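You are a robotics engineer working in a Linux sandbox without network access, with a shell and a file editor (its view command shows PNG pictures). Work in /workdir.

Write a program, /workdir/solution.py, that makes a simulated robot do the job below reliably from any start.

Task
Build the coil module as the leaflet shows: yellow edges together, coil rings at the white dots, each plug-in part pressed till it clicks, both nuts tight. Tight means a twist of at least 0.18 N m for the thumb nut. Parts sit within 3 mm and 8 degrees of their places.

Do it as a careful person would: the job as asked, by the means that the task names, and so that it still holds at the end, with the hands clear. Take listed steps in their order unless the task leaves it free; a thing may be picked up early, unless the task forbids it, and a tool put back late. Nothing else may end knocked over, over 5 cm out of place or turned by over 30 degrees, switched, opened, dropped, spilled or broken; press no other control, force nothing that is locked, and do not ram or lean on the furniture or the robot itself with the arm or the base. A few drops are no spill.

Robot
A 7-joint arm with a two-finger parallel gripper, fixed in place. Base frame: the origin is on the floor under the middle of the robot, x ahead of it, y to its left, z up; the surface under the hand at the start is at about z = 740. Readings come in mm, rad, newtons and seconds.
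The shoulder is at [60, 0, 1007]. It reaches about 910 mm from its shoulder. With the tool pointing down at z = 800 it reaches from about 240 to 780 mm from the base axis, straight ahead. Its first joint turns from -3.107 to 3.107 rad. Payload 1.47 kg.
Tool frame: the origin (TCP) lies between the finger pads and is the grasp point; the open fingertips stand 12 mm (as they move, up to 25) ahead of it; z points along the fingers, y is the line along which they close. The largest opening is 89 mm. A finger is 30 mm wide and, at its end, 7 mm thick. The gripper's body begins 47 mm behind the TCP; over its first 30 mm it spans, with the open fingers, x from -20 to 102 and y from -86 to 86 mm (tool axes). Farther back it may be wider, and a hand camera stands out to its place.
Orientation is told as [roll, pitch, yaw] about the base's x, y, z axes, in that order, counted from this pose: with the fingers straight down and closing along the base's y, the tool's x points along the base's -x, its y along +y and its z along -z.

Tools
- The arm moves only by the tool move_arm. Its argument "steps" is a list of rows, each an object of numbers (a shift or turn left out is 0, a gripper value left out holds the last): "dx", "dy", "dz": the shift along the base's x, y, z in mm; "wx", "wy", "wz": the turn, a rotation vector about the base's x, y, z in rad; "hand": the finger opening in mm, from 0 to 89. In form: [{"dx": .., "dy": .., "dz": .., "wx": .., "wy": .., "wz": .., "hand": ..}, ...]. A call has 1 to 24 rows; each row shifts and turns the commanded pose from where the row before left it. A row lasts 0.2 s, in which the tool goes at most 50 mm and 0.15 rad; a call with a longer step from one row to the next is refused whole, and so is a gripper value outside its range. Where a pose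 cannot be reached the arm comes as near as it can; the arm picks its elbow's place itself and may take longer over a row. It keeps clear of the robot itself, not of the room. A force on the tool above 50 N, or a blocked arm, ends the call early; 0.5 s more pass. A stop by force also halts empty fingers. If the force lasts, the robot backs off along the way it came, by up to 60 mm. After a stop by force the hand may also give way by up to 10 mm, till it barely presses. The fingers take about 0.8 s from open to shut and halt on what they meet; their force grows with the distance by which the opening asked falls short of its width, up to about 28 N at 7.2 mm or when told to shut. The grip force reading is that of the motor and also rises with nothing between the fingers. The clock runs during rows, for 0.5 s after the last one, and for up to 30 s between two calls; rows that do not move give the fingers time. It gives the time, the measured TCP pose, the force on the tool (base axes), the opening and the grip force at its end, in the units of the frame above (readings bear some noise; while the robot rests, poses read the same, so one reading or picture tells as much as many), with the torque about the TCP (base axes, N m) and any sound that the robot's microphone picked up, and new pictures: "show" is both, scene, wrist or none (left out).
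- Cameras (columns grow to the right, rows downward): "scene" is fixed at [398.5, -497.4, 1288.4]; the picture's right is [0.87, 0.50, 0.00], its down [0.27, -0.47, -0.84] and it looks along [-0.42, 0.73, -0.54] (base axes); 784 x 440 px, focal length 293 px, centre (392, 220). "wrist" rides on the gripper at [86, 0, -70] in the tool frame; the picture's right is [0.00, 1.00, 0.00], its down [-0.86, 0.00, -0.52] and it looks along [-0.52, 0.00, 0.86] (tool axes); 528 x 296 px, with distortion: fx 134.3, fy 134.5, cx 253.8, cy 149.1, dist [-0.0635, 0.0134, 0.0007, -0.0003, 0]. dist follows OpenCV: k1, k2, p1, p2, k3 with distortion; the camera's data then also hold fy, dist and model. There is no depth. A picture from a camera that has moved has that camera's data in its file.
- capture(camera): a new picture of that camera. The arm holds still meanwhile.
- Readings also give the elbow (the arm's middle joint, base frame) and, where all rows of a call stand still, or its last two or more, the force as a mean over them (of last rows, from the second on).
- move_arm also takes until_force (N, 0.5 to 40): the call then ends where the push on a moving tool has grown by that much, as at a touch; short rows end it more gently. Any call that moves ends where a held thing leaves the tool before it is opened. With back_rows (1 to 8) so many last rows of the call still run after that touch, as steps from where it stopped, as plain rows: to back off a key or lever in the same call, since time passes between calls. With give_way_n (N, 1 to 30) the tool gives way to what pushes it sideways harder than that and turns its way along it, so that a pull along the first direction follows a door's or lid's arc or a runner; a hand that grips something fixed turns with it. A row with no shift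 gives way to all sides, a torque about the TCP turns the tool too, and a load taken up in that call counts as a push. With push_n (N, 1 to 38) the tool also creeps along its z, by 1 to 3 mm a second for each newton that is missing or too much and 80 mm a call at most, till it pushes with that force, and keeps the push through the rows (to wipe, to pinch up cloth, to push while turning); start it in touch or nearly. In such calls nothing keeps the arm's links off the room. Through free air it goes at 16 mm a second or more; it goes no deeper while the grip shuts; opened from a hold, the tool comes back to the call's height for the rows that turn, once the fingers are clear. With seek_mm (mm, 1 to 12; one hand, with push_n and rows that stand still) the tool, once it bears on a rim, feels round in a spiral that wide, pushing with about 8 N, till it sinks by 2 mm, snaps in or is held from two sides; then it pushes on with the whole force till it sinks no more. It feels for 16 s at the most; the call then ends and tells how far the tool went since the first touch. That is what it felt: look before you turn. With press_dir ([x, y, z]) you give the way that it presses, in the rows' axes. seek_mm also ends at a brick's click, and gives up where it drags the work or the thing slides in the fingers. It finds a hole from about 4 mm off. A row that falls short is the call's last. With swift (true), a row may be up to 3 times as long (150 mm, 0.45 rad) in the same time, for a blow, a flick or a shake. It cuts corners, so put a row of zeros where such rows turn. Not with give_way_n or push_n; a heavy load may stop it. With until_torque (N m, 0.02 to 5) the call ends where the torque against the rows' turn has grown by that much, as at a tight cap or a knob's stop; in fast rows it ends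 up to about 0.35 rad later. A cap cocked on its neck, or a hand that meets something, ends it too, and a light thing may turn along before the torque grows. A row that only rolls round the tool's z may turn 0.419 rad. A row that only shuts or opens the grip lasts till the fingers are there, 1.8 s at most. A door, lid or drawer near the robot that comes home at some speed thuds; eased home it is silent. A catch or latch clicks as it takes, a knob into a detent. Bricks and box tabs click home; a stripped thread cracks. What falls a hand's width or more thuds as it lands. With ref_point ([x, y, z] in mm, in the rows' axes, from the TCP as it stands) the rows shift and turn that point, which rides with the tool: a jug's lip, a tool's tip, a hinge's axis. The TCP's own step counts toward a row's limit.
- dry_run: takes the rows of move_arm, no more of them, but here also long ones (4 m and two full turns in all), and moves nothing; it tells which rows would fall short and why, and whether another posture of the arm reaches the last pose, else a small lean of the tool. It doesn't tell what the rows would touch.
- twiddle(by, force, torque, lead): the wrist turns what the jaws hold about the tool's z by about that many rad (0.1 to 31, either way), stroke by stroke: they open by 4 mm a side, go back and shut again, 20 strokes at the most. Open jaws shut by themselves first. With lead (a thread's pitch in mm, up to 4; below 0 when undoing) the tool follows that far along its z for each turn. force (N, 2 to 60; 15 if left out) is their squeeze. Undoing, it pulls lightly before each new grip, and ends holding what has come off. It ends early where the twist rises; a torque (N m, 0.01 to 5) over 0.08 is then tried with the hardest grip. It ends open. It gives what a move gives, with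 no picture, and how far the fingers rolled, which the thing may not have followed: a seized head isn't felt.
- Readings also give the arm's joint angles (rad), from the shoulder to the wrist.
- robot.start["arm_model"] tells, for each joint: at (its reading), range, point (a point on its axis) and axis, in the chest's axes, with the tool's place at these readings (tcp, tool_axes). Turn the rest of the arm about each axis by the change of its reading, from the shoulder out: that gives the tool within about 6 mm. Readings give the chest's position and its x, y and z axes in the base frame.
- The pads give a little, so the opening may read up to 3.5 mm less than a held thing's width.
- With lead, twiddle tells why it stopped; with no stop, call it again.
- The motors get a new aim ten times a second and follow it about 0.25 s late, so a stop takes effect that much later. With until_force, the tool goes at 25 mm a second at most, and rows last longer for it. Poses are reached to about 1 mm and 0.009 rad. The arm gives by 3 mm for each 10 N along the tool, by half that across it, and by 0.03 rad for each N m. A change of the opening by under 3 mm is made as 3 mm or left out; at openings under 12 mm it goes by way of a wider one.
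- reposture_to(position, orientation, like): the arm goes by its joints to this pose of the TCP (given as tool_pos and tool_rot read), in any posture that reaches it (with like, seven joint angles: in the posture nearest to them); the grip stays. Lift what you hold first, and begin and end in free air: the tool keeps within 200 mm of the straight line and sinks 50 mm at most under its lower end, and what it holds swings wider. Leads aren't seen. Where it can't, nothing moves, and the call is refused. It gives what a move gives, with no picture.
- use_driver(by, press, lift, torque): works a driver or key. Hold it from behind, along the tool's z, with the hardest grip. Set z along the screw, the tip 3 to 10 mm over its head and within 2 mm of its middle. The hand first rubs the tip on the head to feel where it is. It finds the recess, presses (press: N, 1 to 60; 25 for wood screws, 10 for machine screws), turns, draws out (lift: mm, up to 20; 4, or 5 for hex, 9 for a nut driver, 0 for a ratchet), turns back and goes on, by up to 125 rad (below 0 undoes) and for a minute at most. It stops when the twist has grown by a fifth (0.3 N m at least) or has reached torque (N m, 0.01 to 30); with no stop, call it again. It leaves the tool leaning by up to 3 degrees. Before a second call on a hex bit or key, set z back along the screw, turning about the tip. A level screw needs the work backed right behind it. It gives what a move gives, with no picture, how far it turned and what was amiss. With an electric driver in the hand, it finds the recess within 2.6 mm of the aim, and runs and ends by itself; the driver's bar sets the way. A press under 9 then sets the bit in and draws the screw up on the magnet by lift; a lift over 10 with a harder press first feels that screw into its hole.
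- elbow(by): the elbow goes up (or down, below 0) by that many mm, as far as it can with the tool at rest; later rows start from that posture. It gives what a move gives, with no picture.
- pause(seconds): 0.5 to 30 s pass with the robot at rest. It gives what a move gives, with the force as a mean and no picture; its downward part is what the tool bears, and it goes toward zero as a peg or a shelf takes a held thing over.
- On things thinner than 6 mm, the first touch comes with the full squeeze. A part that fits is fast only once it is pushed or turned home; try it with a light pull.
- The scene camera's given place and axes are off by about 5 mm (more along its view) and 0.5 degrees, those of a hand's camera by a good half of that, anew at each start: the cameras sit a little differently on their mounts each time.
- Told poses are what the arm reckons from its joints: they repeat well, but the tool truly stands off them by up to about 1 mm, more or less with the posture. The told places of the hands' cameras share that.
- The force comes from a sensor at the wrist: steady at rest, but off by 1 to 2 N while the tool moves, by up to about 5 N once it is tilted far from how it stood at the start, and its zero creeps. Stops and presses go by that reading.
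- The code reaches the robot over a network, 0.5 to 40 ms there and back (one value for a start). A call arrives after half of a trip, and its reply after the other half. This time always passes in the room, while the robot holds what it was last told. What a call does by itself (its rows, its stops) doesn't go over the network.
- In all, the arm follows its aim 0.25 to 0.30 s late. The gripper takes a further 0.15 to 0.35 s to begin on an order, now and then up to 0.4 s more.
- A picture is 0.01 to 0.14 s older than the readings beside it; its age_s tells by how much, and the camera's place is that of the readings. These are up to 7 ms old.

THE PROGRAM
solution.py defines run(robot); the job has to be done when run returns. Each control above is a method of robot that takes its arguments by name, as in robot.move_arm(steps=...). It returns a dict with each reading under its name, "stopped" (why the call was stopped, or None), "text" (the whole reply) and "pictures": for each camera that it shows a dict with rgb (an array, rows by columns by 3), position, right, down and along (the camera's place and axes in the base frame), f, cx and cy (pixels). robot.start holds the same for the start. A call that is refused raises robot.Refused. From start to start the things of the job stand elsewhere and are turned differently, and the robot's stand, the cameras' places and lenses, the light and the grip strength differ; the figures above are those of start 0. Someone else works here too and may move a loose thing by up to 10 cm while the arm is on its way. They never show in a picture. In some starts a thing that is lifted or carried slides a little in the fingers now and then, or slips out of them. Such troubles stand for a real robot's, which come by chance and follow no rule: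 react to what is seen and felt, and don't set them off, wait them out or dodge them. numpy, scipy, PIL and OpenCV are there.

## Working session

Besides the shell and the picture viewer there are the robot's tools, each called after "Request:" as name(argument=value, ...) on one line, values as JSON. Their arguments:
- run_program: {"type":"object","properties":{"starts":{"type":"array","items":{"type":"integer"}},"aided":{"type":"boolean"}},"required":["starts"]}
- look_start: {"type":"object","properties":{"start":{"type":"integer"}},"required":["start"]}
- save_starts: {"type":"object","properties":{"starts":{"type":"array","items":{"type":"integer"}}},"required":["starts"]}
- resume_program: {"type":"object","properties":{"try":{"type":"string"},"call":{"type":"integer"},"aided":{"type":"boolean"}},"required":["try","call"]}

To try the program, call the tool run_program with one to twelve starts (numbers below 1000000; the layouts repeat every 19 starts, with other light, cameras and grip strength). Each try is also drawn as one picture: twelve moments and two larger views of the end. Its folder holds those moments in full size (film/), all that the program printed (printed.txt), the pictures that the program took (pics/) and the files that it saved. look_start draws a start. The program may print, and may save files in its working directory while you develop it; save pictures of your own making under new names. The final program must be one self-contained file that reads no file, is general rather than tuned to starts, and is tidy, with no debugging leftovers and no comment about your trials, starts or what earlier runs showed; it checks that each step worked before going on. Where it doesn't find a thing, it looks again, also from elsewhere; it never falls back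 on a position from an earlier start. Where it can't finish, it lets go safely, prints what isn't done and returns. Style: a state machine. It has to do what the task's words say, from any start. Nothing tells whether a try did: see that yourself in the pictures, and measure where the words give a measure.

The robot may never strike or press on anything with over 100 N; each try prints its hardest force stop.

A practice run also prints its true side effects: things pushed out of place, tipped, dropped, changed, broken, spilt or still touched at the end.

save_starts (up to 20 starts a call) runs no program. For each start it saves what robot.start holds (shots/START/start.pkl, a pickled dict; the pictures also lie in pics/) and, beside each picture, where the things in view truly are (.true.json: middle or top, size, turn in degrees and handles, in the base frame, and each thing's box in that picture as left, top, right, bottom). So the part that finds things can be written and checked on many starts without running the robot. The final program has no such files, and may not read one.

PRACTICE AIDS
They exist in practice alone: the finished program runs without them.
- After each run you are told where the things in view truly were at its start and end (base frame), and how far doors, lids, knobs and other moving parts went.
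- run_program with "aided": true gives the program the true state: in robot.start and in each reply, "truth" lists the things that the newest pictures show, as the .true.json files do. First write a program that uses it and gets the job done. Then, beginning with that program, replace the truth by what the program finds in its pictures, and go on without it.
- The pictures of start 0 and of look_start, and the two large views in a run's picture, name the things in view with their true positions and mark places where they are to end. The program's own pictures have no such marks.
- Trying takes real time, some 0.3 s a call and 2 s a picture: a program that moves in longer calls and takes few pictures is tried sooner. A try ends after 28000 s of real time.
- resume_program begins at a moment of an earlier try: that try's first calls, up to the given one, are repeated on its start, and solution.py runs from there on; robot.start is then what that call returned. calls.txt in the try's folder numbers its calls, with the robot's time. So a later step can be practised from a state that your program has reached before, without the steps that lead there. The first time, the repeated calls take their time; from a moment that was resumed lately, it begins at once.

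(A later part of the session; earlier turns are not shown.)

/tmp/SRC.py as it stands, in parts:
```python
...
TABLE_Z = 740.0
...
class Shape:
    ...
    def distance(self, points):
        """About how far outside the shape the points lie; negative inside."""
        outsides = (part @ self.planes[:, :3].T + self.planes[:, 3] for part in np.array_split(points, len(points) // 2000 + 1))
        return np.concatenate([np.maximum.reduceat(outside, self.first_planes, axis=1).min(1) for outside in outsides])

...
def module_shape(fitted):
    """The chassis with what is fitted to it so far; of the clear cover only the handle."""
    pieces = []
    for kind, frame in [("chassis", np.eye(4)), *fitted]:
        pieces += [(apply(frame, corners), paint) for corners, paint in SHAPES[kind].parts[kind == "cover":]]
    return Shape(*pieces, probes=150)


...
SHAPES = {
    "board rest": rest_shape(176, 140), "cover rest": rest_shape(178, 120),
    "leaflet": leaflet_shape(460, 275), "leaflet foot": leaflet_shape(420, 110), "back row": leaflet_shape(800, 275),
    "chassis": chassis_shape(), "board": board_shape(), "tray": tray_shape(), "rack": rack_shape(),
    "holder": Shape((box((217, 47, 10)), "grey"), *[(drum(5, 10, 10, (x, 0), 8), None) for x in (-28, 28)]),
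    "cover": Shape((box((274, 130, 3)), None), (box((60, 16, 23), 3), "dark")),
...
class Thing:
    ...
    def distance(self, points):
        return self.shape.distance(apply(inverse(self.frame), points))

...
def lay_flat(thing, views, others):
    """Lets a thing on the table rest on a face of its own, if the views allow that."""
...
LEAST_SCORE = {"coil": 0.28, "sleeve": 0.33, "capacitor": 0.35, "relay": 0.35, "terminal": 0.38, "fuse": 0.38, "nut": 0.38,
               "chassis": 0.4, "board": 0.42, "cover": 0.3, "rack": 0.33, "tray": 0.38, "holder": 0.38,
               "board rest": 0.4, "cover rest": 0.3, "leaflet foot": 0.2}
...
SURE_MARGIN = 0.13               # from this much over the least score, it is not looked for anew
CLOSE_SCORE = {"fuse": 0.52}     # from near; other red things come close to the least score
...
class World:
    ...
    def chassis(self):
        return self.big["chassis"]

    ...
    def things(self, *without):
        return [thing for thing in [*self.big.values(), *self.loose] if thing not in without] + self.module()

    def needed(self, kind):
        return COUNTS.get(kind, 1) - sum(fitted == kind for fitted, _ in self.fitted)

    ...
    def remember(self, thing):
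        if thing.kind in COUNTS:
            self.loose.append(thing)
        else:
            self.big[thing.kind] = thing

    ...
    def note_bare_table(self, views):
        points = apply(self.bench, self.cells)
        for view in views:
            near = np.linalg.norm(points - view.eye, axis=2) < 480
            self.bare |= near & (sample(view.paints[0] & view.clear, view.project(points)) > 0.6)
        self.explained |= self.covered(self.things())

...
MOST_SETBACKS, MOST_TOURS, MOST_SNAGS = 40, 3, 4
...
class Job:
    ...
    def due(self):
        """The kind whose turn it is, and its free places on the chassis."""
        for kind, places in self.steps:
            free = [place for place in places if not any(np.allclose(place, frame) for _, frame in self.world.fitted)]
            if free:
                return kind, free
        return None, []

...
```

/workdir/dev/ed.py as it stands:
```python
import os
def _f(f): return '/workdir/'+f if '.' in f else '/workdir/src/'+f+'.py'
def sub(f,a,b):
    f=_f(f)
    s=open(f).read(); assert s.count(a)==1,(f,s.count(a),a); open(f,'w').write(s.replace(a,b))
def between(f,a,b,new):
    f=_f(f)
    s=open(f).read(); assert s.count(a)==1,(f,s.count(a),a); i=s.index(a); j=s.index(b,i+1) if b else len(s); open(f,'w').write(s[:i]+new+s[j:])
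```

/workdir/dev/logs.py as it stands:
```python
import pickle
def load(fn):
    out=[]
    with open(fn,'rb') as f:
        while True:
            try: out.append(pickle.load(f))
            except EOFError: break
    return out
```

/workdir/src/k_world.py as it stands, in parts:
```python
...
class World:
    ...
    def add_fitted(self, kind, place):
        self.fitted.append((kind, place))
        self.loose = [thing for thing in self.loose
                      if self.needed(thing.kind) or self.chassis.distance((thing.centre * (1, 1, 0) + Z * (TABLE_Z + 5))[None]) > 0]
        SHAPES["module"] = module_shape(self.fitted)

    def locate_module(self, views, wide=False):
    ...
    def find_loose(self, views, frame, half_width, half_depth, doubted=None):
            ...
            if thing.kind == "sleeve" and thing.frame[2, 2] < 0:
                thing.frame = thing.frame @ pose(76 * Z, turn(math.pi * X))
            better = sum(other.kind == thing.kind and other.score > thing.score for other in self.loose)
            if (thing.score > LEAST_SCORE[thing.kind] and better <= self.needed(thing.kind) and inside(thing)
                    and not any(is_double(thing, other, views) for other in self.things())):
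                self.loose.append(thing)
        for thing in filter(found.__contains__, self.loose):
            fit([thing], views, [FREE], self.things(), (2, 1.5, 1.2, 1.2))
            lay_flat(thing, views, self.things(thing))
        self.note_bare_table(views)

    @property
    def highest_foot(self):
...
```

```bash
cd /workdir; cat src/l_job.py
```

```text
# ---------------------------------------------------------------- the job, as a state machine

MOST_SETBACKS, MOST_TOURS, MOST_SNAGS = 40, 3, 4
THREAD_PITCH, NUT_TORQUE = 1.0, 0.27
# first station along the bench, number of stations, distance from the front edge, side to look from
SURVEY_ROWS = ((-480, 7, 110, -1.3), (450, 6, 330, 0.0), (-420, 6, 440, 1.0), (450, 7, 70, 1.3))


def leaflet_steps():
    """The leaflet's steps in their order: a kind, and the frames on the chassis that its parts go to."""
    seat = BOARD_LEVEL + BOARD_THICKNESS
    steps = [("board", [pose(BOARD_LEVEL * Z)])]
    steps += [(kind, [pose((*at, seat)) for at in places]) for kind, places in SOCKETS.items()]
    steps += [("sleeve", [pose((x, 0, seat)) for x in (-STUD_X, STUD_X)]), ("cover", [pose((seat + 76) * Z)])]
    return steps + [("nut", [pose((x, 0, seat + 82)) for x in (-STUD_X, STUD_X)])]


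def is_over(frame, place):
    return np.linalg.norm((frame - place)[:2, 3]) < 5 and frame[2, 2] > 0.97


def in_hand(move, hold, shots, others):
    """How the hand truly holds the thing, which may have slid or swung between the pads; by pairs of tool pose and view."""
    kind, shape, attitude = move.thing.kind, move.thing.shape, shots[0][0]
    pinched = pose(Z * (fingertip(move.pinch.width) - 10))
    down = -retreat(attitude) @ attitude[:3, :3]
    basis = np.array([[*down, 0, 0, 0], [*np.cross(Y, down), 0, 0, 0], [0, 0, 0, *Y]])
    outer = (basis.reshape(-1, 3) @ attitude[:3, :3].T).reshape(-1, 6)
    prior = np.diag(1.5 / np.array([6.0, 0.8, 0.04]) ** 2)

    def held(slip):
        return nudged(pinched, slip @ basis) @ inverse(hold @ pinched)

    slips = lattice(np.arange(-2 if len(shots) == 1 else -8, 16.0), [0], np.arange(-0.4, 0.41, 0.04) * min(1, 60 / shape.radius))
    frames = np.array([held(slip) for slip in slips])
    scores = sum(view.agreement(shape, tool @ frames, 0.8)[0] for tool, view in shots)
    slip = slips[np.argmax(scores - np.abs(slips) @ (0.006, 0, 0.3))]
    for reach in (2, 1.5, 1.2, 1.2):
        firmness, pull = prior, -prior @ slip
        for tool, view in shots:
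            thing = Thing(kind, tool @ held(slip))
            edges = Edges(thing, view, reach, in_the_way(thing, view, others))
            rows = edges.rows((tool @ pinched)[:3, 3]) @ outer.T
            firmness, pull = firmness + rows.T @ (rows * edges.weights[:, None]), pull + rows.T @ (edges.weights * edges.misses)
        slip = slip + np.linalg.solve(firmness, pull)
    return inverse(held(slip))


def seating(kind, frame, views):
    """How far above its seat a part is seen to stand, and how well it is seen there."""
    rises = np.arange(-3, 30, 0.5)
    scores = rate(SHAPES[kind], np.array([shifted(frame, Z * rise) for rise in rises]), views, 0.8)
    best = np.argmax(scores - 0.04 * (rises > 3))
    return rises[best], scores[best]


class Job:
    """Each state is a method that returns the next state."""

    def __init__(self, robot):
        self.arm = Arm(robot)
        views = [View(picture, Camera()) for picture in robot.start["pictures"].values()]
        self.world = World(self.arm.kinematics.shoulder, views)
        self.offsets = itertools.cycle((0, 60, -50))    # of the stations, from one tour of the bench to the next
        self.steps = leaflet_steps()
        self.part = None                # the thing being worked on
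        self.move = None                # what is planned for it
        self.hold = None                # the tool's pose in the thing's frame while it is held
        self.attempts = 0               # at fitting it with this hold
        self.unloaded = None            # the force reading with the part hanging free
        self.module_doubted = self.chassis_slid = False
        self.tours = 0                  # of the bench since the last part was fitted
        self.setbacks = 0

    def run(self, state):
        while state:
            try:
                state = state()
            except (Trouble, ValueError, LookupError) as trouble:       # the last two: pictures that yield nothing
                print(f"{state.__name__}: {trouble}")
                self.setbacks += 1
                state = self.recover if self.setbacks < MOST_SETBACKS and state != self.give_up else self.give_up

    def due(self):
        """The kind whose turn it is, and its free places on the chassis."""
        for kind, places in self.steps:
            free = [place for place in places if not any(np.allclose(place, frame) for _, frame in self.world.fitted)]
            if free:
                return kind, free
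        return None, []

    def look_at(self, point, sides, height, slant=0.25):
        """Pictures of a point from several sides."""
        relief, views = self.world.relief(), []
        for side in sides:
            tool = self.arm.viewpoint(point, side, height, slant, relief)
            if tool is not None:
                self.arm.travel(tool, relief, hand=WIDE_OPEN)
                views.append(self.arm.look())
        return views

    def look_round(self, point, close=False):
        """Pictures of a point from all round, beginning on the side that the hand is nearest to."""
        way = np.sign(wrap(heading(self.arm.tool[:3, 0]) - heading(point - self.arm.kinematics.shoulder))) or 1
        if close:
            views = self.look_at(point, way * np.array((2.1, 0.7, -0.7, -2.1)), 150, 0.55)
        else:
            views = self.look_at(point, way * np.array((1.6, 0, -1.6)), 220)
        if len(views) < 2:
            raise Trouble("a place cannot be looked at")
        return views

    # ---- finding

    def survey(self):
        """Goes over the whole bench, each time by other stations."""
        if self.tours >= MOST_TOURS:
            return self.give_up
        bench, views, offset = self.world.bench, [], next(self.offsets)
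        self.tours += 1
        for first, count, depth, side in SURVEY_ROWS:
            for station in np.linspace(first, -first, count):
                views += self.look_at(apply(bench, (station + offset, depth + offset, 0)), [side], 215)
        self.world.take_stock(views)
        self.world.snags.clear()
        return self.find_module

    def find_module(self):
        """Looks at the chassis from near, and follows it if it has been moved."""
        world = self.world
        views = self.look_round(world.chassis.frame[:3, 3])
        if world.locate_module(views, wide=True) < MODULE_SCORE:
            return self.survey
        self.module_doubted = False
        if not world.fitted and not self.chassis_slid and (move := world.chassis_move(self.arm.kinematics)):
            self.part, self.move = world.chassis, move
            return self.slide_chassis
        return self.choose

    def slide_chassis(self):
        """Slides the chassis a little nearer, so that the hand gets at all of it."""
        arm, move = self.arm, self.move
        self.chassis_slid = True
        self.close_on(move.thing)
        arm.follow([move.target @ self.hold], step=4.0)
        self.world.chassis.frame = self.let_go().frame
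        return self.find_module

    def choose(self):
        """Picks the part that is to be fitted next."""
        kind, _ = self.due()
        if kind is None:
            return self.finish
        if self.module_doubted:
            return self.find_module
        candidates = [thing for thing in self.world.candidates(kind) if len(self.world.snags_at(thing)) < MOST_SNAGS]
        if not candidates:
            return self.survey
        self.part = candidates[0]
        return self.inspect

    def inspect(self):
        """Looks at the part and its neighbours closely, and follows it if it has been moved."""
        world, old = self.world, self.part
        if old.kind in COUNTS:
            views = self.look_round(old.centre, close=True)
            world.find_loose(views, pose((*old.centre[:2], TABLE_Z), world.bench[:3, :3]), 135, 135, doubted=old)
        else:
            world.find_askew(old, self.look_round(old.centre))
        distances = {np.linalg.norm(thing.centre - old.centre): thing for thing in world.candidates(old.kind)}
        if min(distances, default=np.inf) > 30:
            print(f"the {old.kind} is not where it was")
            world.snags.append((old.centre, None))
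            return self.choose
        self.part = distances[min(distances)]
        if self.part.score < CLOSE_SCORE.get(old.kind, 0):
            print(f"what looked like a {old.kind} is something else")
            world.forget(self.part)
            return self.choose
        return self.plan

    def plan(self):
        """Finds a way to fit the part or to place it better; failing that twice, to clear a neighbour away."""
        world, kinematics, part = self.world, self.arm.kinematics, self.part
        goals = [world.chassis.frame @ place for place in self.due()[1]]
        goals = [goal for goal in goals if is_over(part.frame, goal)] or goals
        self.move = world.plan(kinematics, part, goals)
        if self.move is None:
            world.snags.append((part.centre, None))
            clearing = len(world.snags_at(part)) > 1 and world.clearing(kinematics, part, goals)
            if not clearing:
                print(f"there is no way to take the {part.kind} as it lies")
                return self.choose
            self.part, self.move = clearing
        return self.pick

    # ---- taking

    def pick(self):
        """Grips the part and lifts it."""
        thing = self.move.thing
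        self.close_on(thing)
        self.world.forget(self.part)
        self.attempts = 0
        if thing.kind == "nut" and is_over(thing.frame, self.move.target):
            self.move.target = shifted(self.arm.tool @ inverse(self.hold), -Z * self.height_left())
            return self.screw
        if not self.arm.shift(retreat(self.arm.tool) * 14, step=5.0):
            raise Trouble(f"the {thing.kind} did not come up")
        return self.carry

    def close_on(self, thing):
        """Hovers over the thing, checks that it is still there, and grips it."""
        arm, world, move = self.arm, self.world, self.move
        grasp = thing.frame @ move.hold
        back = retreat(grasp) * self.clearance(thing, grasp, move.opening)
        arm.travel(shifted(grasp, back), world.relief(), hand=move.opening)
        view = arm.look()
        seen = improve(thing.kind, thing.frame, [view], FLAT, 1.0, 200)
        if seen.score < 0.6 * LEAST_SCORE[thing.kind] or np.linalg.norm(seen.centre - thing.centre) > 5:
            raise Trouble(f"the {thing.kind} is not as it was seen")
        fit([thing], [view], [FLAT], world.things(self.part), (2, 1.5, 1.2))
        grasp = thing.frame @ move.hold
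        arm.settle(shifted(grasp, back * 0.8), 0.8)
        arm.touch(grasp, 6, 4.0)
        hold = move.hold @ pose(apply(inverse(grasp), arm.tool[:3, 3]) * (1, 0, 1))
        planned, reached = move.pinch.under_pads(np.array([move.hold[:3, 3], hold[:3, 3]]))[0]
        if reached < 0.55 * planned:
            raise Trouble(f"the fingers met something over the {thing.kind}")
        self.pinch()
        self.take_hold(hold)

    def pinch(self):
        """Shuts the fingers and checks by their opening what is between them."""
        self.arm.grip(0)
        if not -3.5 < self.arm.gap - self.move.pinch.width < 2.0 or self.arm.gap < 0.5:
            raise Trouble(f"the {self.move.thing.kind} is not between the pads as it should be")

    @staticmethod
    def clearance(thing, tool, opening):
        """How far the hand must rise for the fingertips to be well over the thing."""
        return apply(thing.frame, thing.shape.extremes)[:, 2].max() - apply(tool, Z * fingertip(opening))[2] + 19

    def take_hold(self, hold):
        shape = self.move.thing.shape
        self.hold = hold
        self.arm.load = apply(inverse(hold), np.r_[shape.extremes, shape.skin[0][::6]])

    def let_go(self):
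        """Opens the fingers and draws them clear of the thing; returns where it is left."""
        arm, move = self.arm, self.move
        thing = Thing(move.thing.kind, arm.tool @ inverse(self.hold), 1.0)
        arm.grip(move.release)
        self.hold, arm.load = None, arm.load[:0]
        arm.shift(retreat(arm.tool) * self.clearance(thing, arm.tool, move.release), step=12.0)
        return thing

    def carry(self):
        """Brings the thing over its target and lines it up by sight, first from high up, then from near."""
        arm, move, kind = self.arm, self.move, self.move.thing.kind
        relief, entry = self.world.relief(), Z * (self.entry_height() + 6)
        arm.travel(arm.over(shifted(move.target @ self.hold, entry + 15 * Z), relief, 15), relief)
        view = self.check_hold(relief)
        self.unloaded = arm.weigh()
        aimed = move.slotted or move.final and kind != "board"
        if aimed:
            self.aim(view)
        goal = shifted(move.target @ self.hold, entry)
        if not arm.follow([shifted(goal, Z * max(0, arm.tool[2, 3] - goal[2, 3] - 10)), shifted(goal, 12 * Z), goal], step=16.0):
            raise Trouble(f"the {kind} met something on its way down")
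        if aimed:
            self.aim(arm.look())
        arm.settle(shifted(move.target @ self.hold, entry), 0.4 if move.final or move.slotted else 1.0)
        if not move.final:
            return self.set_down
        return self.plug if kind in SOCKETS else self.screw if kind == "nut" else self.thread

    def check_hold(self, relief):
        """Sees how the thing sits in the hand, in doubt also against other backgrounds; returns the view from here."""
        arm, here = self.arm, self.arm.tool
        shots = [(here, arm.look())]
        hold = in_hand(self.move, self.hold, shots, self.world.things())
        if self.attempts or (np.array(gap_between(inverse(hold), inverse(self.hold))) > (5, 0.04)).any():
            for aside in (50, -50):
                tool = arm.over(shifted(here, aside * unit(here[:3, 1] * (1, 1, 0)) + 15 * Z), relief, 15)
                if arm.kinematics.solve(tool) is not None:
                    arm.travel(tool, relief)
                    shots.append((arm.tool, arm.look()))
            arm.travel(here, relief)
            hold = in_hand(self.move, self.hold, shots, self.world.things())
        self.take_hold(hold)
        return shots[0][1]

    def aim(self, view):
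        """Corrects the target by where the picture shows the module, or the tray."""
        world, move, kind = self.world, self.move, self.move.thing.kind
        held = self.arm.tool @ inverse(self.hold)
        view.cover([apply(held, piece) for piece in move.thing.shape.pieces[kind == "cover":]])
        base = world.big["tray"] if move.slotted else world.chassis
        place = inverse(base.frame) @ move.target
        if move.slotted:
            fit([base], [view], [FLAT], world.things(base), (2, 1.5, 1.2))
        elif world.locate_module([view]) < MODULE_SCORE:
            self.module_doubted = True
            raise Trouble("the module is not where it was")
        move.target = base.frame @ place

    def entry_height(self):
        return self.world.entry_height(self.move.thing.kind, self.move.target) if self.move.final else SOCKET_HEIGHT

    def height_left(self):
        """How far the held thing is over its target."""
        return (self.arm.tool @ inverse(self.hold))[2, 3] - self.move.target[2, 3]

    # ---- putting

    def set_down(self):
        """Leaves the thing where it can be taken anew; feels for the fuse's slot."""
        arm, move = self.arm, self.move
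        asides = sorted(lattice(*[(0, 1.5, -1.5, 3, -3)] * 2, [0]), key=np.linalg.norm)
        for aside in asides[:21 if move.slotted else 1]:
            goal = move.target @ pose(aside) @ self.hold
            if aside.any():
                arm.shift(3 * Z)
                arm.settle(shifted(goal, Z * self.height_left()))
            arm.touch(shifted(goal, -10 * Z), 3)
            if self.height_left() < 4:
                break
        if move.slotted and self.height_left() > 4:
            arm.shift(15 * Z)
            raise Trouble("the fuse does not go into its slot on the tray")
        self.let_go()
        self.part = Thing(move.thing.kind, move.target, 1.0)
        self.world.remember(self.part)
        if self.module_doubted or self.part.kind != self.due()[0]:
            return self.choose
        return self.plan if move.thing.kind in SOCKETS and move.target[2, 2] > 0.999 else self.inspect

    def plug(self):
        """Feels the part into its socket and presses till it clicks."""
        self.arm.heard = ""
        self.arm.touch(self.move.target @ self.hold, 3)
        return self.press_home(((10, None), (20, None), (26, 3)) if self.move.thing.kind == "fuse" else ((24, 4), (32, None)))

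    def press_home(self, presses):
        """Presses with each force in turn, feeling round as far as given, until the click is heard."""
        arm = self.arm
        for force, seek in presses:
            if "snap" not in arm.heard and (force < 30 or self.is_in_socket()):
                arm.press(force, seek)
        if "snap" not in arm.heard:
            return self.draw_out
        self.let_go()
        return self.count_in

    def is_in_socket(self):
        miss = (self.arm.tool @ inverse(self.hold) - self.move.target)[:3, 3]
        return np.hypot(*miss[:2]) < 5 and -4 < miss[2] < SOCKET_HEIGHT - 2

    def draw_out(self):
        """Draws out a part that has not clicked, unless it sticks so that the board would come along."""
        arm = self.arm
        arm.ease(self.unloaded)
        height = self.height_left()
        for _ in range(3 if self.is_in_socket() else 0):
            arm.shift(4 * Z)
            if (self.unloaded - arm.weigh())[2] > 1.2:
                arm.shift(Z * (height - self.height_left()))
                return self.press_anew
        return self.try_again

    def press_anew(self):
        """Grips a part that sticks half way anew, from straight over its place, and presses again."""
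        arm, move = self.arm, self.move
        self.attempts += 1
        if self.attempts > 4:
            self.let_go()
            return self.give_up
        arm.grip(move.release)
        arm.follow([shifted(move.target @ self.hold, Z * max(2, self.height_left()))], step=3.0)
        self.pinch()
        return self.press_home(((20, None), (34, None)))

    def thread(self):
        """Lowers the board, a sleeve or the cover over the studs, feeling round wherever it catches."""
        arm, seeks = self.arm, 0
        for _ in range(8):
            before = self.height_left()
            arm.touch(shifted(self.move.target @ self.hold, -6 * Z), 5, 4.0)
            if self.move.thing.kind == "cover" and self.height_left() < 10:
                self.work_down()
            if self.height_left() < 3.5:
                self.let_go()
                return self.verify
            if self.height_left() > before - 2:
                seeks += 1
                if seeks > 3:
                    break
                arm.press(8, seek=4 if self.height_left() > 8 else 2)
        return self.try_again

    def work_down(self):
        """Works the cover past the step that the studs have just over the sleeves, letting the studs centre the hand."""
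        for count, radius in enumerate((1.8, 3.0) * 4):
            self.arm.wiggle(5, radius)
            if count >= 3 and self.height_left() < 2.2:
                return
            self.arm.shift((self.arm.weigh() - self.unloaded) * (0.3, 0.3, 0))

    def screw(self):
        """Starts the nut on its stud and turns it till it is tight."""
        arm = self.arm
        arm.touch(self.move.target @ self.hold, 3)
        arm.press(6, seek=3 if self.height_left() > self.entry_height() - 2 else None)
        if self.height_left() > self.entry_height() - 1:
            return self.try_again
        for _ in range(7):
            if self.height_left() < -1:
                arm.shift(Z * (1 - self.height_left()))
            arm.call("twiddle", by=25, lead=THREAD_PITCH, torque=NUT_TORQUE)
            if "torque asked" in (arm.reading["stopped"] or ""):
                self.let_go()
                return self.verify
        self.part = self.let_go()
        self.world.remember(self.part)
        raise Trouble("the nut did not get tight")

    def try_again(self):
        """Lifts the thing off and lines it up once more."""
        self.attempts += 1
        self.arm.shift(Z * (self.entry_height() + 10 - self.height_left()), step=8.0)
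        if self.attempts >= (1 if self.move.thing.kind == "board" else 3):
            self.module_doubted = True
            raise Trouble(f"the {self.move.thing.kind} does not go in")
        return self.carry

    def verify(self):
        """Checks by sight that the part sits in its place; in doubt, from all round."""
        world, kind, place = self.world, self.move.thing.kind, self.place_aimed_at()
        rise, score = seating(kind, self.move.target, [self.arm.look()])
        if score < 0.8 * LEAST_SCORE[kind] or rise > 3:
            views = self.look_round(apply(self.move.target, SHAPES[kind].middle))
            world.locate_module(views)
            rise, score = seating(kind, world.chassis.frame @ place, views)
        if score < 0.5 * LEAST_SCORE[kind] or rise > 4:
            self.part = Thing(kind, shifted(world.chassis.frame @ place, Z * rise), 1.0)
            world.remember(self.part)
            self.module_doubted = True
            raise Trouble(f"the {kind} is not seen in its place")
        return self.count_in

    def place_aimed_at(self):
        return min(self.due()[1], key=lambda place: gap_between(self.world.chassis.frame @ place, self.move.target)[0])

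    def count_in(self):
        self.world.add_fitted(self.move.thing.kind, self.place_aimed_at())
        self.tours = 0
        return self.look_under if self.move.thing.kind == "board" else self.choose

    def look_under(self):
        """Looks at what the board has hidden."""
        world, place = self.world, self.move.thing.centre
        views = self.look_round(place)
        world.find_big("board rest", views, place)
        world.find_loose(views, pose((*place[:2], TABLE_Z), world.bench[:3, :3]), 170, 170)
        return self.choose

    # ---- ending

    def recover(self):
        """Puts back what the hand holds, or gets the empty hand clear; then looks at the part again."""
        arm, move = self.arm, self.move
        if self.hold is not None and arm.gap > max(0.5, move.pinch.width - 4):
            self.world.snags.append((move.thing.centre, move.thing.frame @ move.hold))
            move.target, move.release, move.final, move.slotted = move.thing.frame, move.opening, False, False
            return self.carry
        if self.hold is not None:
            self.part = Thing(move.thing.kind, arm.tool @ inverse(self.hold))
            self.part.frame = grounded(self.part.shape, self.part.frame[None], 10)[0]
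            self.world.remember(self.part)
        self.hold, arm.load = None, arm.load[:0]
        if move is None:
            return self.survey
        self.world.snags.append((self.part.centre, move.thing.frame @ move.hold))
        arm.grip(max(arm.gap, move.opening))
        arm.shift(retreat(arm.tool) * 30, step=10.0)
        return self.inspect if self.part.kind == self.due()[0] else self.choose

    def give_up(self):
        kind, places = self.due()
        print(f"Not done: {len(places)} x {kind}, and the steps after it.")
        if self.hold is not None:
            self.arm.touch(shifted(self.arm.tool, Z * (TABLE_Z - self.arm.tool[2, 3])), 3)
            self.let_go()

    def finish(self):
        self.arm.shift(Z * 40)
        print("The coil module is built.")


def run(robot):
    job = Job(robot)
    job.run(job.survey)
```

```bash
cd /workdir; cp -r src old/src_029; cd dev; cat > e.py <<'EOF'
from ed import *
sub('k_world','''        self.loose = [thing for thing in self.loose
                      if self.needed(thing.kind) or self.chassis.distance((thing.centre * (1, 1, 0) + Z * (TABLE_Z + 5))[None]) > 0]
        SHAPES["module"] = module_shape(self.fitted)
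''','''        self.drop_phantoms()
        SHAPES["module"] = module_shape(self.fitted)

    def drop_phantoms(self):
        """Forgets finds on the module that are rather its own paint: weak ones, and those of which enough are sure elsewhere."""
        def is_phantom(thing):
            bar = max(thing.score, LEAST_SCORE[thing.kind] + SURE_MARGIN)
            better = sum(other.kind == thing.kind and other.score > bar for other in self.loose)
            return ((better >= self.needed(thing.kind) or thing.score < CLOSE_SCORE.get(thing.kind, 0))
                    and self.chassis.distance((thing.centre * (1, 1, 0) + Z * (TABLE_Z + 5))[None]) <= 0)

        self.loose = list(itertools.filterfalse(is_phantom, self.loose))
''')
sub('k_world','''            lay_flat(thing, views, self.things(thing))
        self.note_bare_table(views)
''','''            lay_flat(thing, views, self.things(thing))
        self.drop_phantoms()
        self.note_bare_table(views)
''')
sub('l_job','MOST_SETBACKS, MOST_TOURS, MOST_SNAGS = 40, 3, 4','MOST_SETBACKS, MOST_TOURS, MOST_SNAGS, MOST_REGRIPS = 40, 3, 4, 6')
sub('l_job','''        self.tours = 0                  # of the bench since the last part was fitted
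''','''        self.tours = self.regrips = 0   # rounds of the bench and times a thing was put down, since the last part was fitted
''')
sub('l_job','''        self.world.remember(self.part)
        if self.module_doubted or self.part.kind != self.due()[0]:
''','''        self.world.remember(self.part)
        self.regrips += 1
        if self.regrips % MOST_REGRIPS == 0:
            return self.survey
        if self.module_doubted or self.part.kind != self.due()[0]:
''')
sub('l_job','''        self.tours = 0
        return self.look_under''','''        self.tours = self.regrips = 0
        return self.look_under''')
EOF
python e.py; grep -n "_restore" -A22 trace.py | head -60; cat base.py; cat build.py
```

```text
14:def _restore(robot, S):
15-    job = Job.__new__(Job); arm = job.arm = Arm.__new__(Arm)
16-    arm.robot, arm.reading, arm.heard, arm.load = robot, robot.start, '', np.zeros((0, 3))
17-    arm.kinematics = Kinematics.__new__(Kinematics); arm.kinematics.__dict__.update(S['kin'])
18-    arm.camera = Camera(); arm.camera.mount, arm.camera.table = S['mount'], S['table']
19-    w = job.world = World.__new__(World); w.__dict__.update(S['world'])
20-    size = np.array(Relief.SIZE) // 4
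21-    w.cells = (lattice(*map(np.arange, size), [0]) * 4 * Relief.CELL + Relief.CORNER).reshape(*size, 3)
22-    w.big = {k: Thing(*t) for k, t in w.big.items()}; w.loose = [Thing(*t) for t in w.loose]
23-    job.__dict__.update(offsets=itertools.cycle((0, 60, -50)), steps=leaflet_steps(), part=None, move=None, hold=None, attempts=0, unloaded=None, module_doubted=False, chassis_slid=False, tours=0, setbacks=0); SHAPES['module'] = module_shape(w.fitted)
24-    return job
25-def _desc(m):
26-    a = m.thing.frame @ m.hold; b = m.target @ m.hold
27-    return '%s %s w%.0f o%d/%d lean %.0f>%.0f c%.1f hold %s' % ('FIT' if m.final else 'stop', m.thing.kind, m.pinch.width, m.opening, m.release, np.degrees(lean_of(a)), np.degrees(lean_of(b)), m.cost, m.hold[:3, 3])
28-def _instrument(job, rec, base=0):
29-    import functools as ft
30-    t0 = _time.time()
31-    for name in [n for n in STATES if hasattr(job, n)]:
32-        def make(f, name):
33-            @ft.wraps(f)
34-            def g():
35-                job._n = 0 if name == 'count_in' else getattr(job, '_n', 0) + (name == 'inspect')
36-                if job.setbacks > LIMIT or job._n > 9: raise _Halt
--
97:        job = _restore(rec, _pickle.loads(_zlib.decompress(_b64.b64decode(RESUME[1])))); _instrument(job, rec, RESUME[0]); SETUP(job); first = job.choose
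98-    else:
99-        job = Job(rec); _instrument(job, rec); SETUP(job); first = job.survey
100-    try: job.run(first)
101-    except _Halt: note('HALT')
102-    except Exception: note(_tb.format_exc()); raise
103-    import resource
104-    note('END', resource.getrusage(0).ru_maxrss // 1000, 'MB', '%.0f s cpu' % _time.process_time(), len(job.world.fitted)); return
105-    note('END', [k for k, _ in job.world.fitted])
import sys,os,json,glob,pickle,time
os.chdir('/workdir');sys.path[:0]=['/workdir','/workdir/dev']
def source(upto='z'):
    return '\n\n'.join(open(f).read() for f in sorted(glob.glob('src/*.py')) if os.path.basename(f)[0]<=upto)
_src=source(os.environ.get('UPTO','z'));open('/tmp/SRC%d.py'%os.getpid(),'w').write(_src);os.replace('/tmp/SRC%d.py'%os.getpid(),'/tmp/SRC.py')
exec(compile(_src,'/tmp/SRC.py','exec'),globals())
from mosaic import survey as old_survey,pictures
def survey(n):
    fn=[f for f in glob.glob('runs/0*_start%d/log.pkl'%n) if f.split('/')[1][:3] in('015','016','021','022')]
    if fn and fn[0].split('/')[1][:3]>'020':
        st,P=pictures(fn[0]);return st,P[:20 if P[19]['call']<48 else 19]
    return pictures(fn[0]) if fn else old_survey(n)
from mont import mont
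from logs import load
TRUTH=json.load(open('dev/truth.json'))
def truth(n,name): return [t for t in TRUTH[str(n%19)] if t['name']==name]
np.set_printoptions(precision=2,suppress=True,linewidth=170)
COL={'coil':(255,0,255),'board':(255,0,0),'chassis':(255,0,0)}
def crop(view,c,half,n=300,things=(),col=(255,255,0)):
    c=np.array(c,float);d=unit(c-view.eye);ex=unit(view.frame[:3,0]-d*(d@view.frame[:3,0]));ey=np.cross(d,ex)
    g=(np.arange(n)+.5)/n*2*half-half
    im=sample(view.image,view.project(c+g[None,:,None]*ex+g[:,None,None]*ey),cv2.INTER_CUBIC)
    im=np.ascontiguousarray(np.clip(im,0,255).astype(np.uint8))
    for t in things:
        P=apply(t.frame,t.shape.outline(apply(inverse(t.frame),view.eye),half/n*(8 if n<500 else 12))[0])-view.eye
        P=P*(np.linalg.norm(c-view.eye)/(P@d))[:,None]
        for u,v in zip((P@ex+half)/2/half*n,(P@ey+half)/2/half*n):
            if 0<=u<n and 0<=v<n: im[int(v),int(u)]=COL.get(t.kind,col)
    return im
def overlay(view,things,k=2):
    im=np.clip(cv2.resize(view.image*(.5+.5/255*view.clear[...,None]),None,fx=k,fy=k,interpolation=cv2.INTER_CUBIC),0,255).astype(np.uint8)
    for t in things:
        P=apply(t.frame,t.shape.outline(apply(inverse(t.frame),view.eye),2.5)[0])
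        for u,v in (view.project(P)+.5)*k:
            if 0<=u<im.shape[1] and 0<=v<im.shape[0]: im[int(v),int(u)]=COL.get(t.kind,(255,255,0))
    return im
def top(view,frame,z,w,h,res,grid=10,at=(0,0)):
    xs=np.arange(-w/2,w/2,res)+res/2+at[0];ys=-(np.arange(-h/2,h/2,res)+res/2)+at[1]
    P=np.stack(np.broadcast_arrays(xs[None],ys[:,None],z),-1)
    im=np.ascontiguousarray(np.clip(sample(view.image,view.project(apply(frame,P)),cv2.INTER_CUBIC),0,255).astype(np.uint8))
    if grid:
        for x in range(-500,500,grid):
            for y in range(-500,500,grid):
                u,v=int((x-at[0]+w/2)/res),int((h/2-y+at[1])/res)
                if 0<=u<im.shape[1] and 0<=v<im.shape[0]: cv2.circle(im,(u,v),2 if x%50==0 and y%50==0 else 0,(255,0,0),-1)
    return im
def tool_of(r): return pose(r['tool_pos'],Rotation.from_euler('xyz',r['tool_rot']).as_matrix()@np.diag([-1.,1,-1]))
def xview(p,cam):
    v=View(p,cam,245);v.tool=tool_of(p['reading']);v.gap=p['reading']['finger_gap']
    v.cover([apply(v.tool,c) for c in box_corners(*hand_boxes(v.gap))[:12] if c[:,2].min()>-90])
    return v
def show(f): return '%s yaw %.2f z-axis %s'%(f[:3,3],np.degrees(heading(f[:3,0])),np.round(f[:2,2]*57.3,1))
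def cam11():
    c=Camera();c.mount=pickle.load(open('dev/mount11b.pkl','rb'));return c
def stock(n):
    B,hw,m,T=pickle.load(open('dev/stock%d.pkl'%n,'rb'));st,pics=survey(n);cam=Camera();cam.mount=m
    return st,B,hw,[Thing(*t) for t in T],[xview(p,cam) for p in pics]
import zlib
def state(run,call=None):
    fs=sorted(glob.glob('runs/%s/state_*.pkl'%run));f=[x for x in fs if call is None or int(x[-8:-4])<=call][-1]
    S=pickle.loads(zlib.decompress(open(f,'rb').read()))
    kin=Kinematics.__new__(Kinematics);kin.__dict__.update(S['kin']);cam=Camera();cam.mount,cam.table=S['mount'],S['table']
    w=World.__new__(World);w.__dict__.update(S['world']);size=np.array(Relief.SIZE)//4
    w.cells=(lattice(*map(np.arange,size),[0])*4*Relief.CELL+Relief.CORNER).reshape(*size,3)
    w.big={k:Thing(*t) for k,t in w.big.items()};w.loose=[Thing(*t) for t in w.loose]
    return kin,cam,w
def views_of(run,cam,a,b,base=0):
    out=[]
    for p in pictures('runs/%s/log.pkl'%run)[1]:
        if a<=p['call']+base<=b: v=xview(p,cam);v.call=p['call']+base;v.truth=p['truth'];out.append(v)
    return out
import sys,glob,os,base64
"""build.py [final] [resume=<try>:<call>] [code...]"""
os.chdir('/workdir')
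s='\n\n'.join(open(f).read() for f in sorted(glob.glob('src/*.py')))
if 'final' not in sys.argv:
    s+='\n'+open('dev/record.py').read()+open('dev/trace.py').read()
    for a in sys.argv[1:]:
        if a.startswith('resume='):
            t,c=a[7:].split(':');s+='RESUME = (%d, %r)\n'%(int(c),base64.b64encode(open('runs/%s/state_%04d.pkl'%(t,int(c)),'rb').read()).decode())
        elif a.startswith('skip='):
            for t in a[5:].split(','):
                import pickle
                st=pickle.load(open('runs/%s/log.pkl'%t,'rb'))[2];f=sorted(glob.glob('runs/%s/state_*.pkl'%t))[0]
                s+='SKIP[%d] = (0, %r)\n'%(round(st['tool_pos'][0]),base64.b64encode(open(f,'rb').read()).decode())
        elif a.endswith('.py'): s+='\n'+open('dev/'+a).read()
        else: s+='\n'+a+'\n'
open('solution.py','w').write(s)
compile(s,'solution.py','exec')
```

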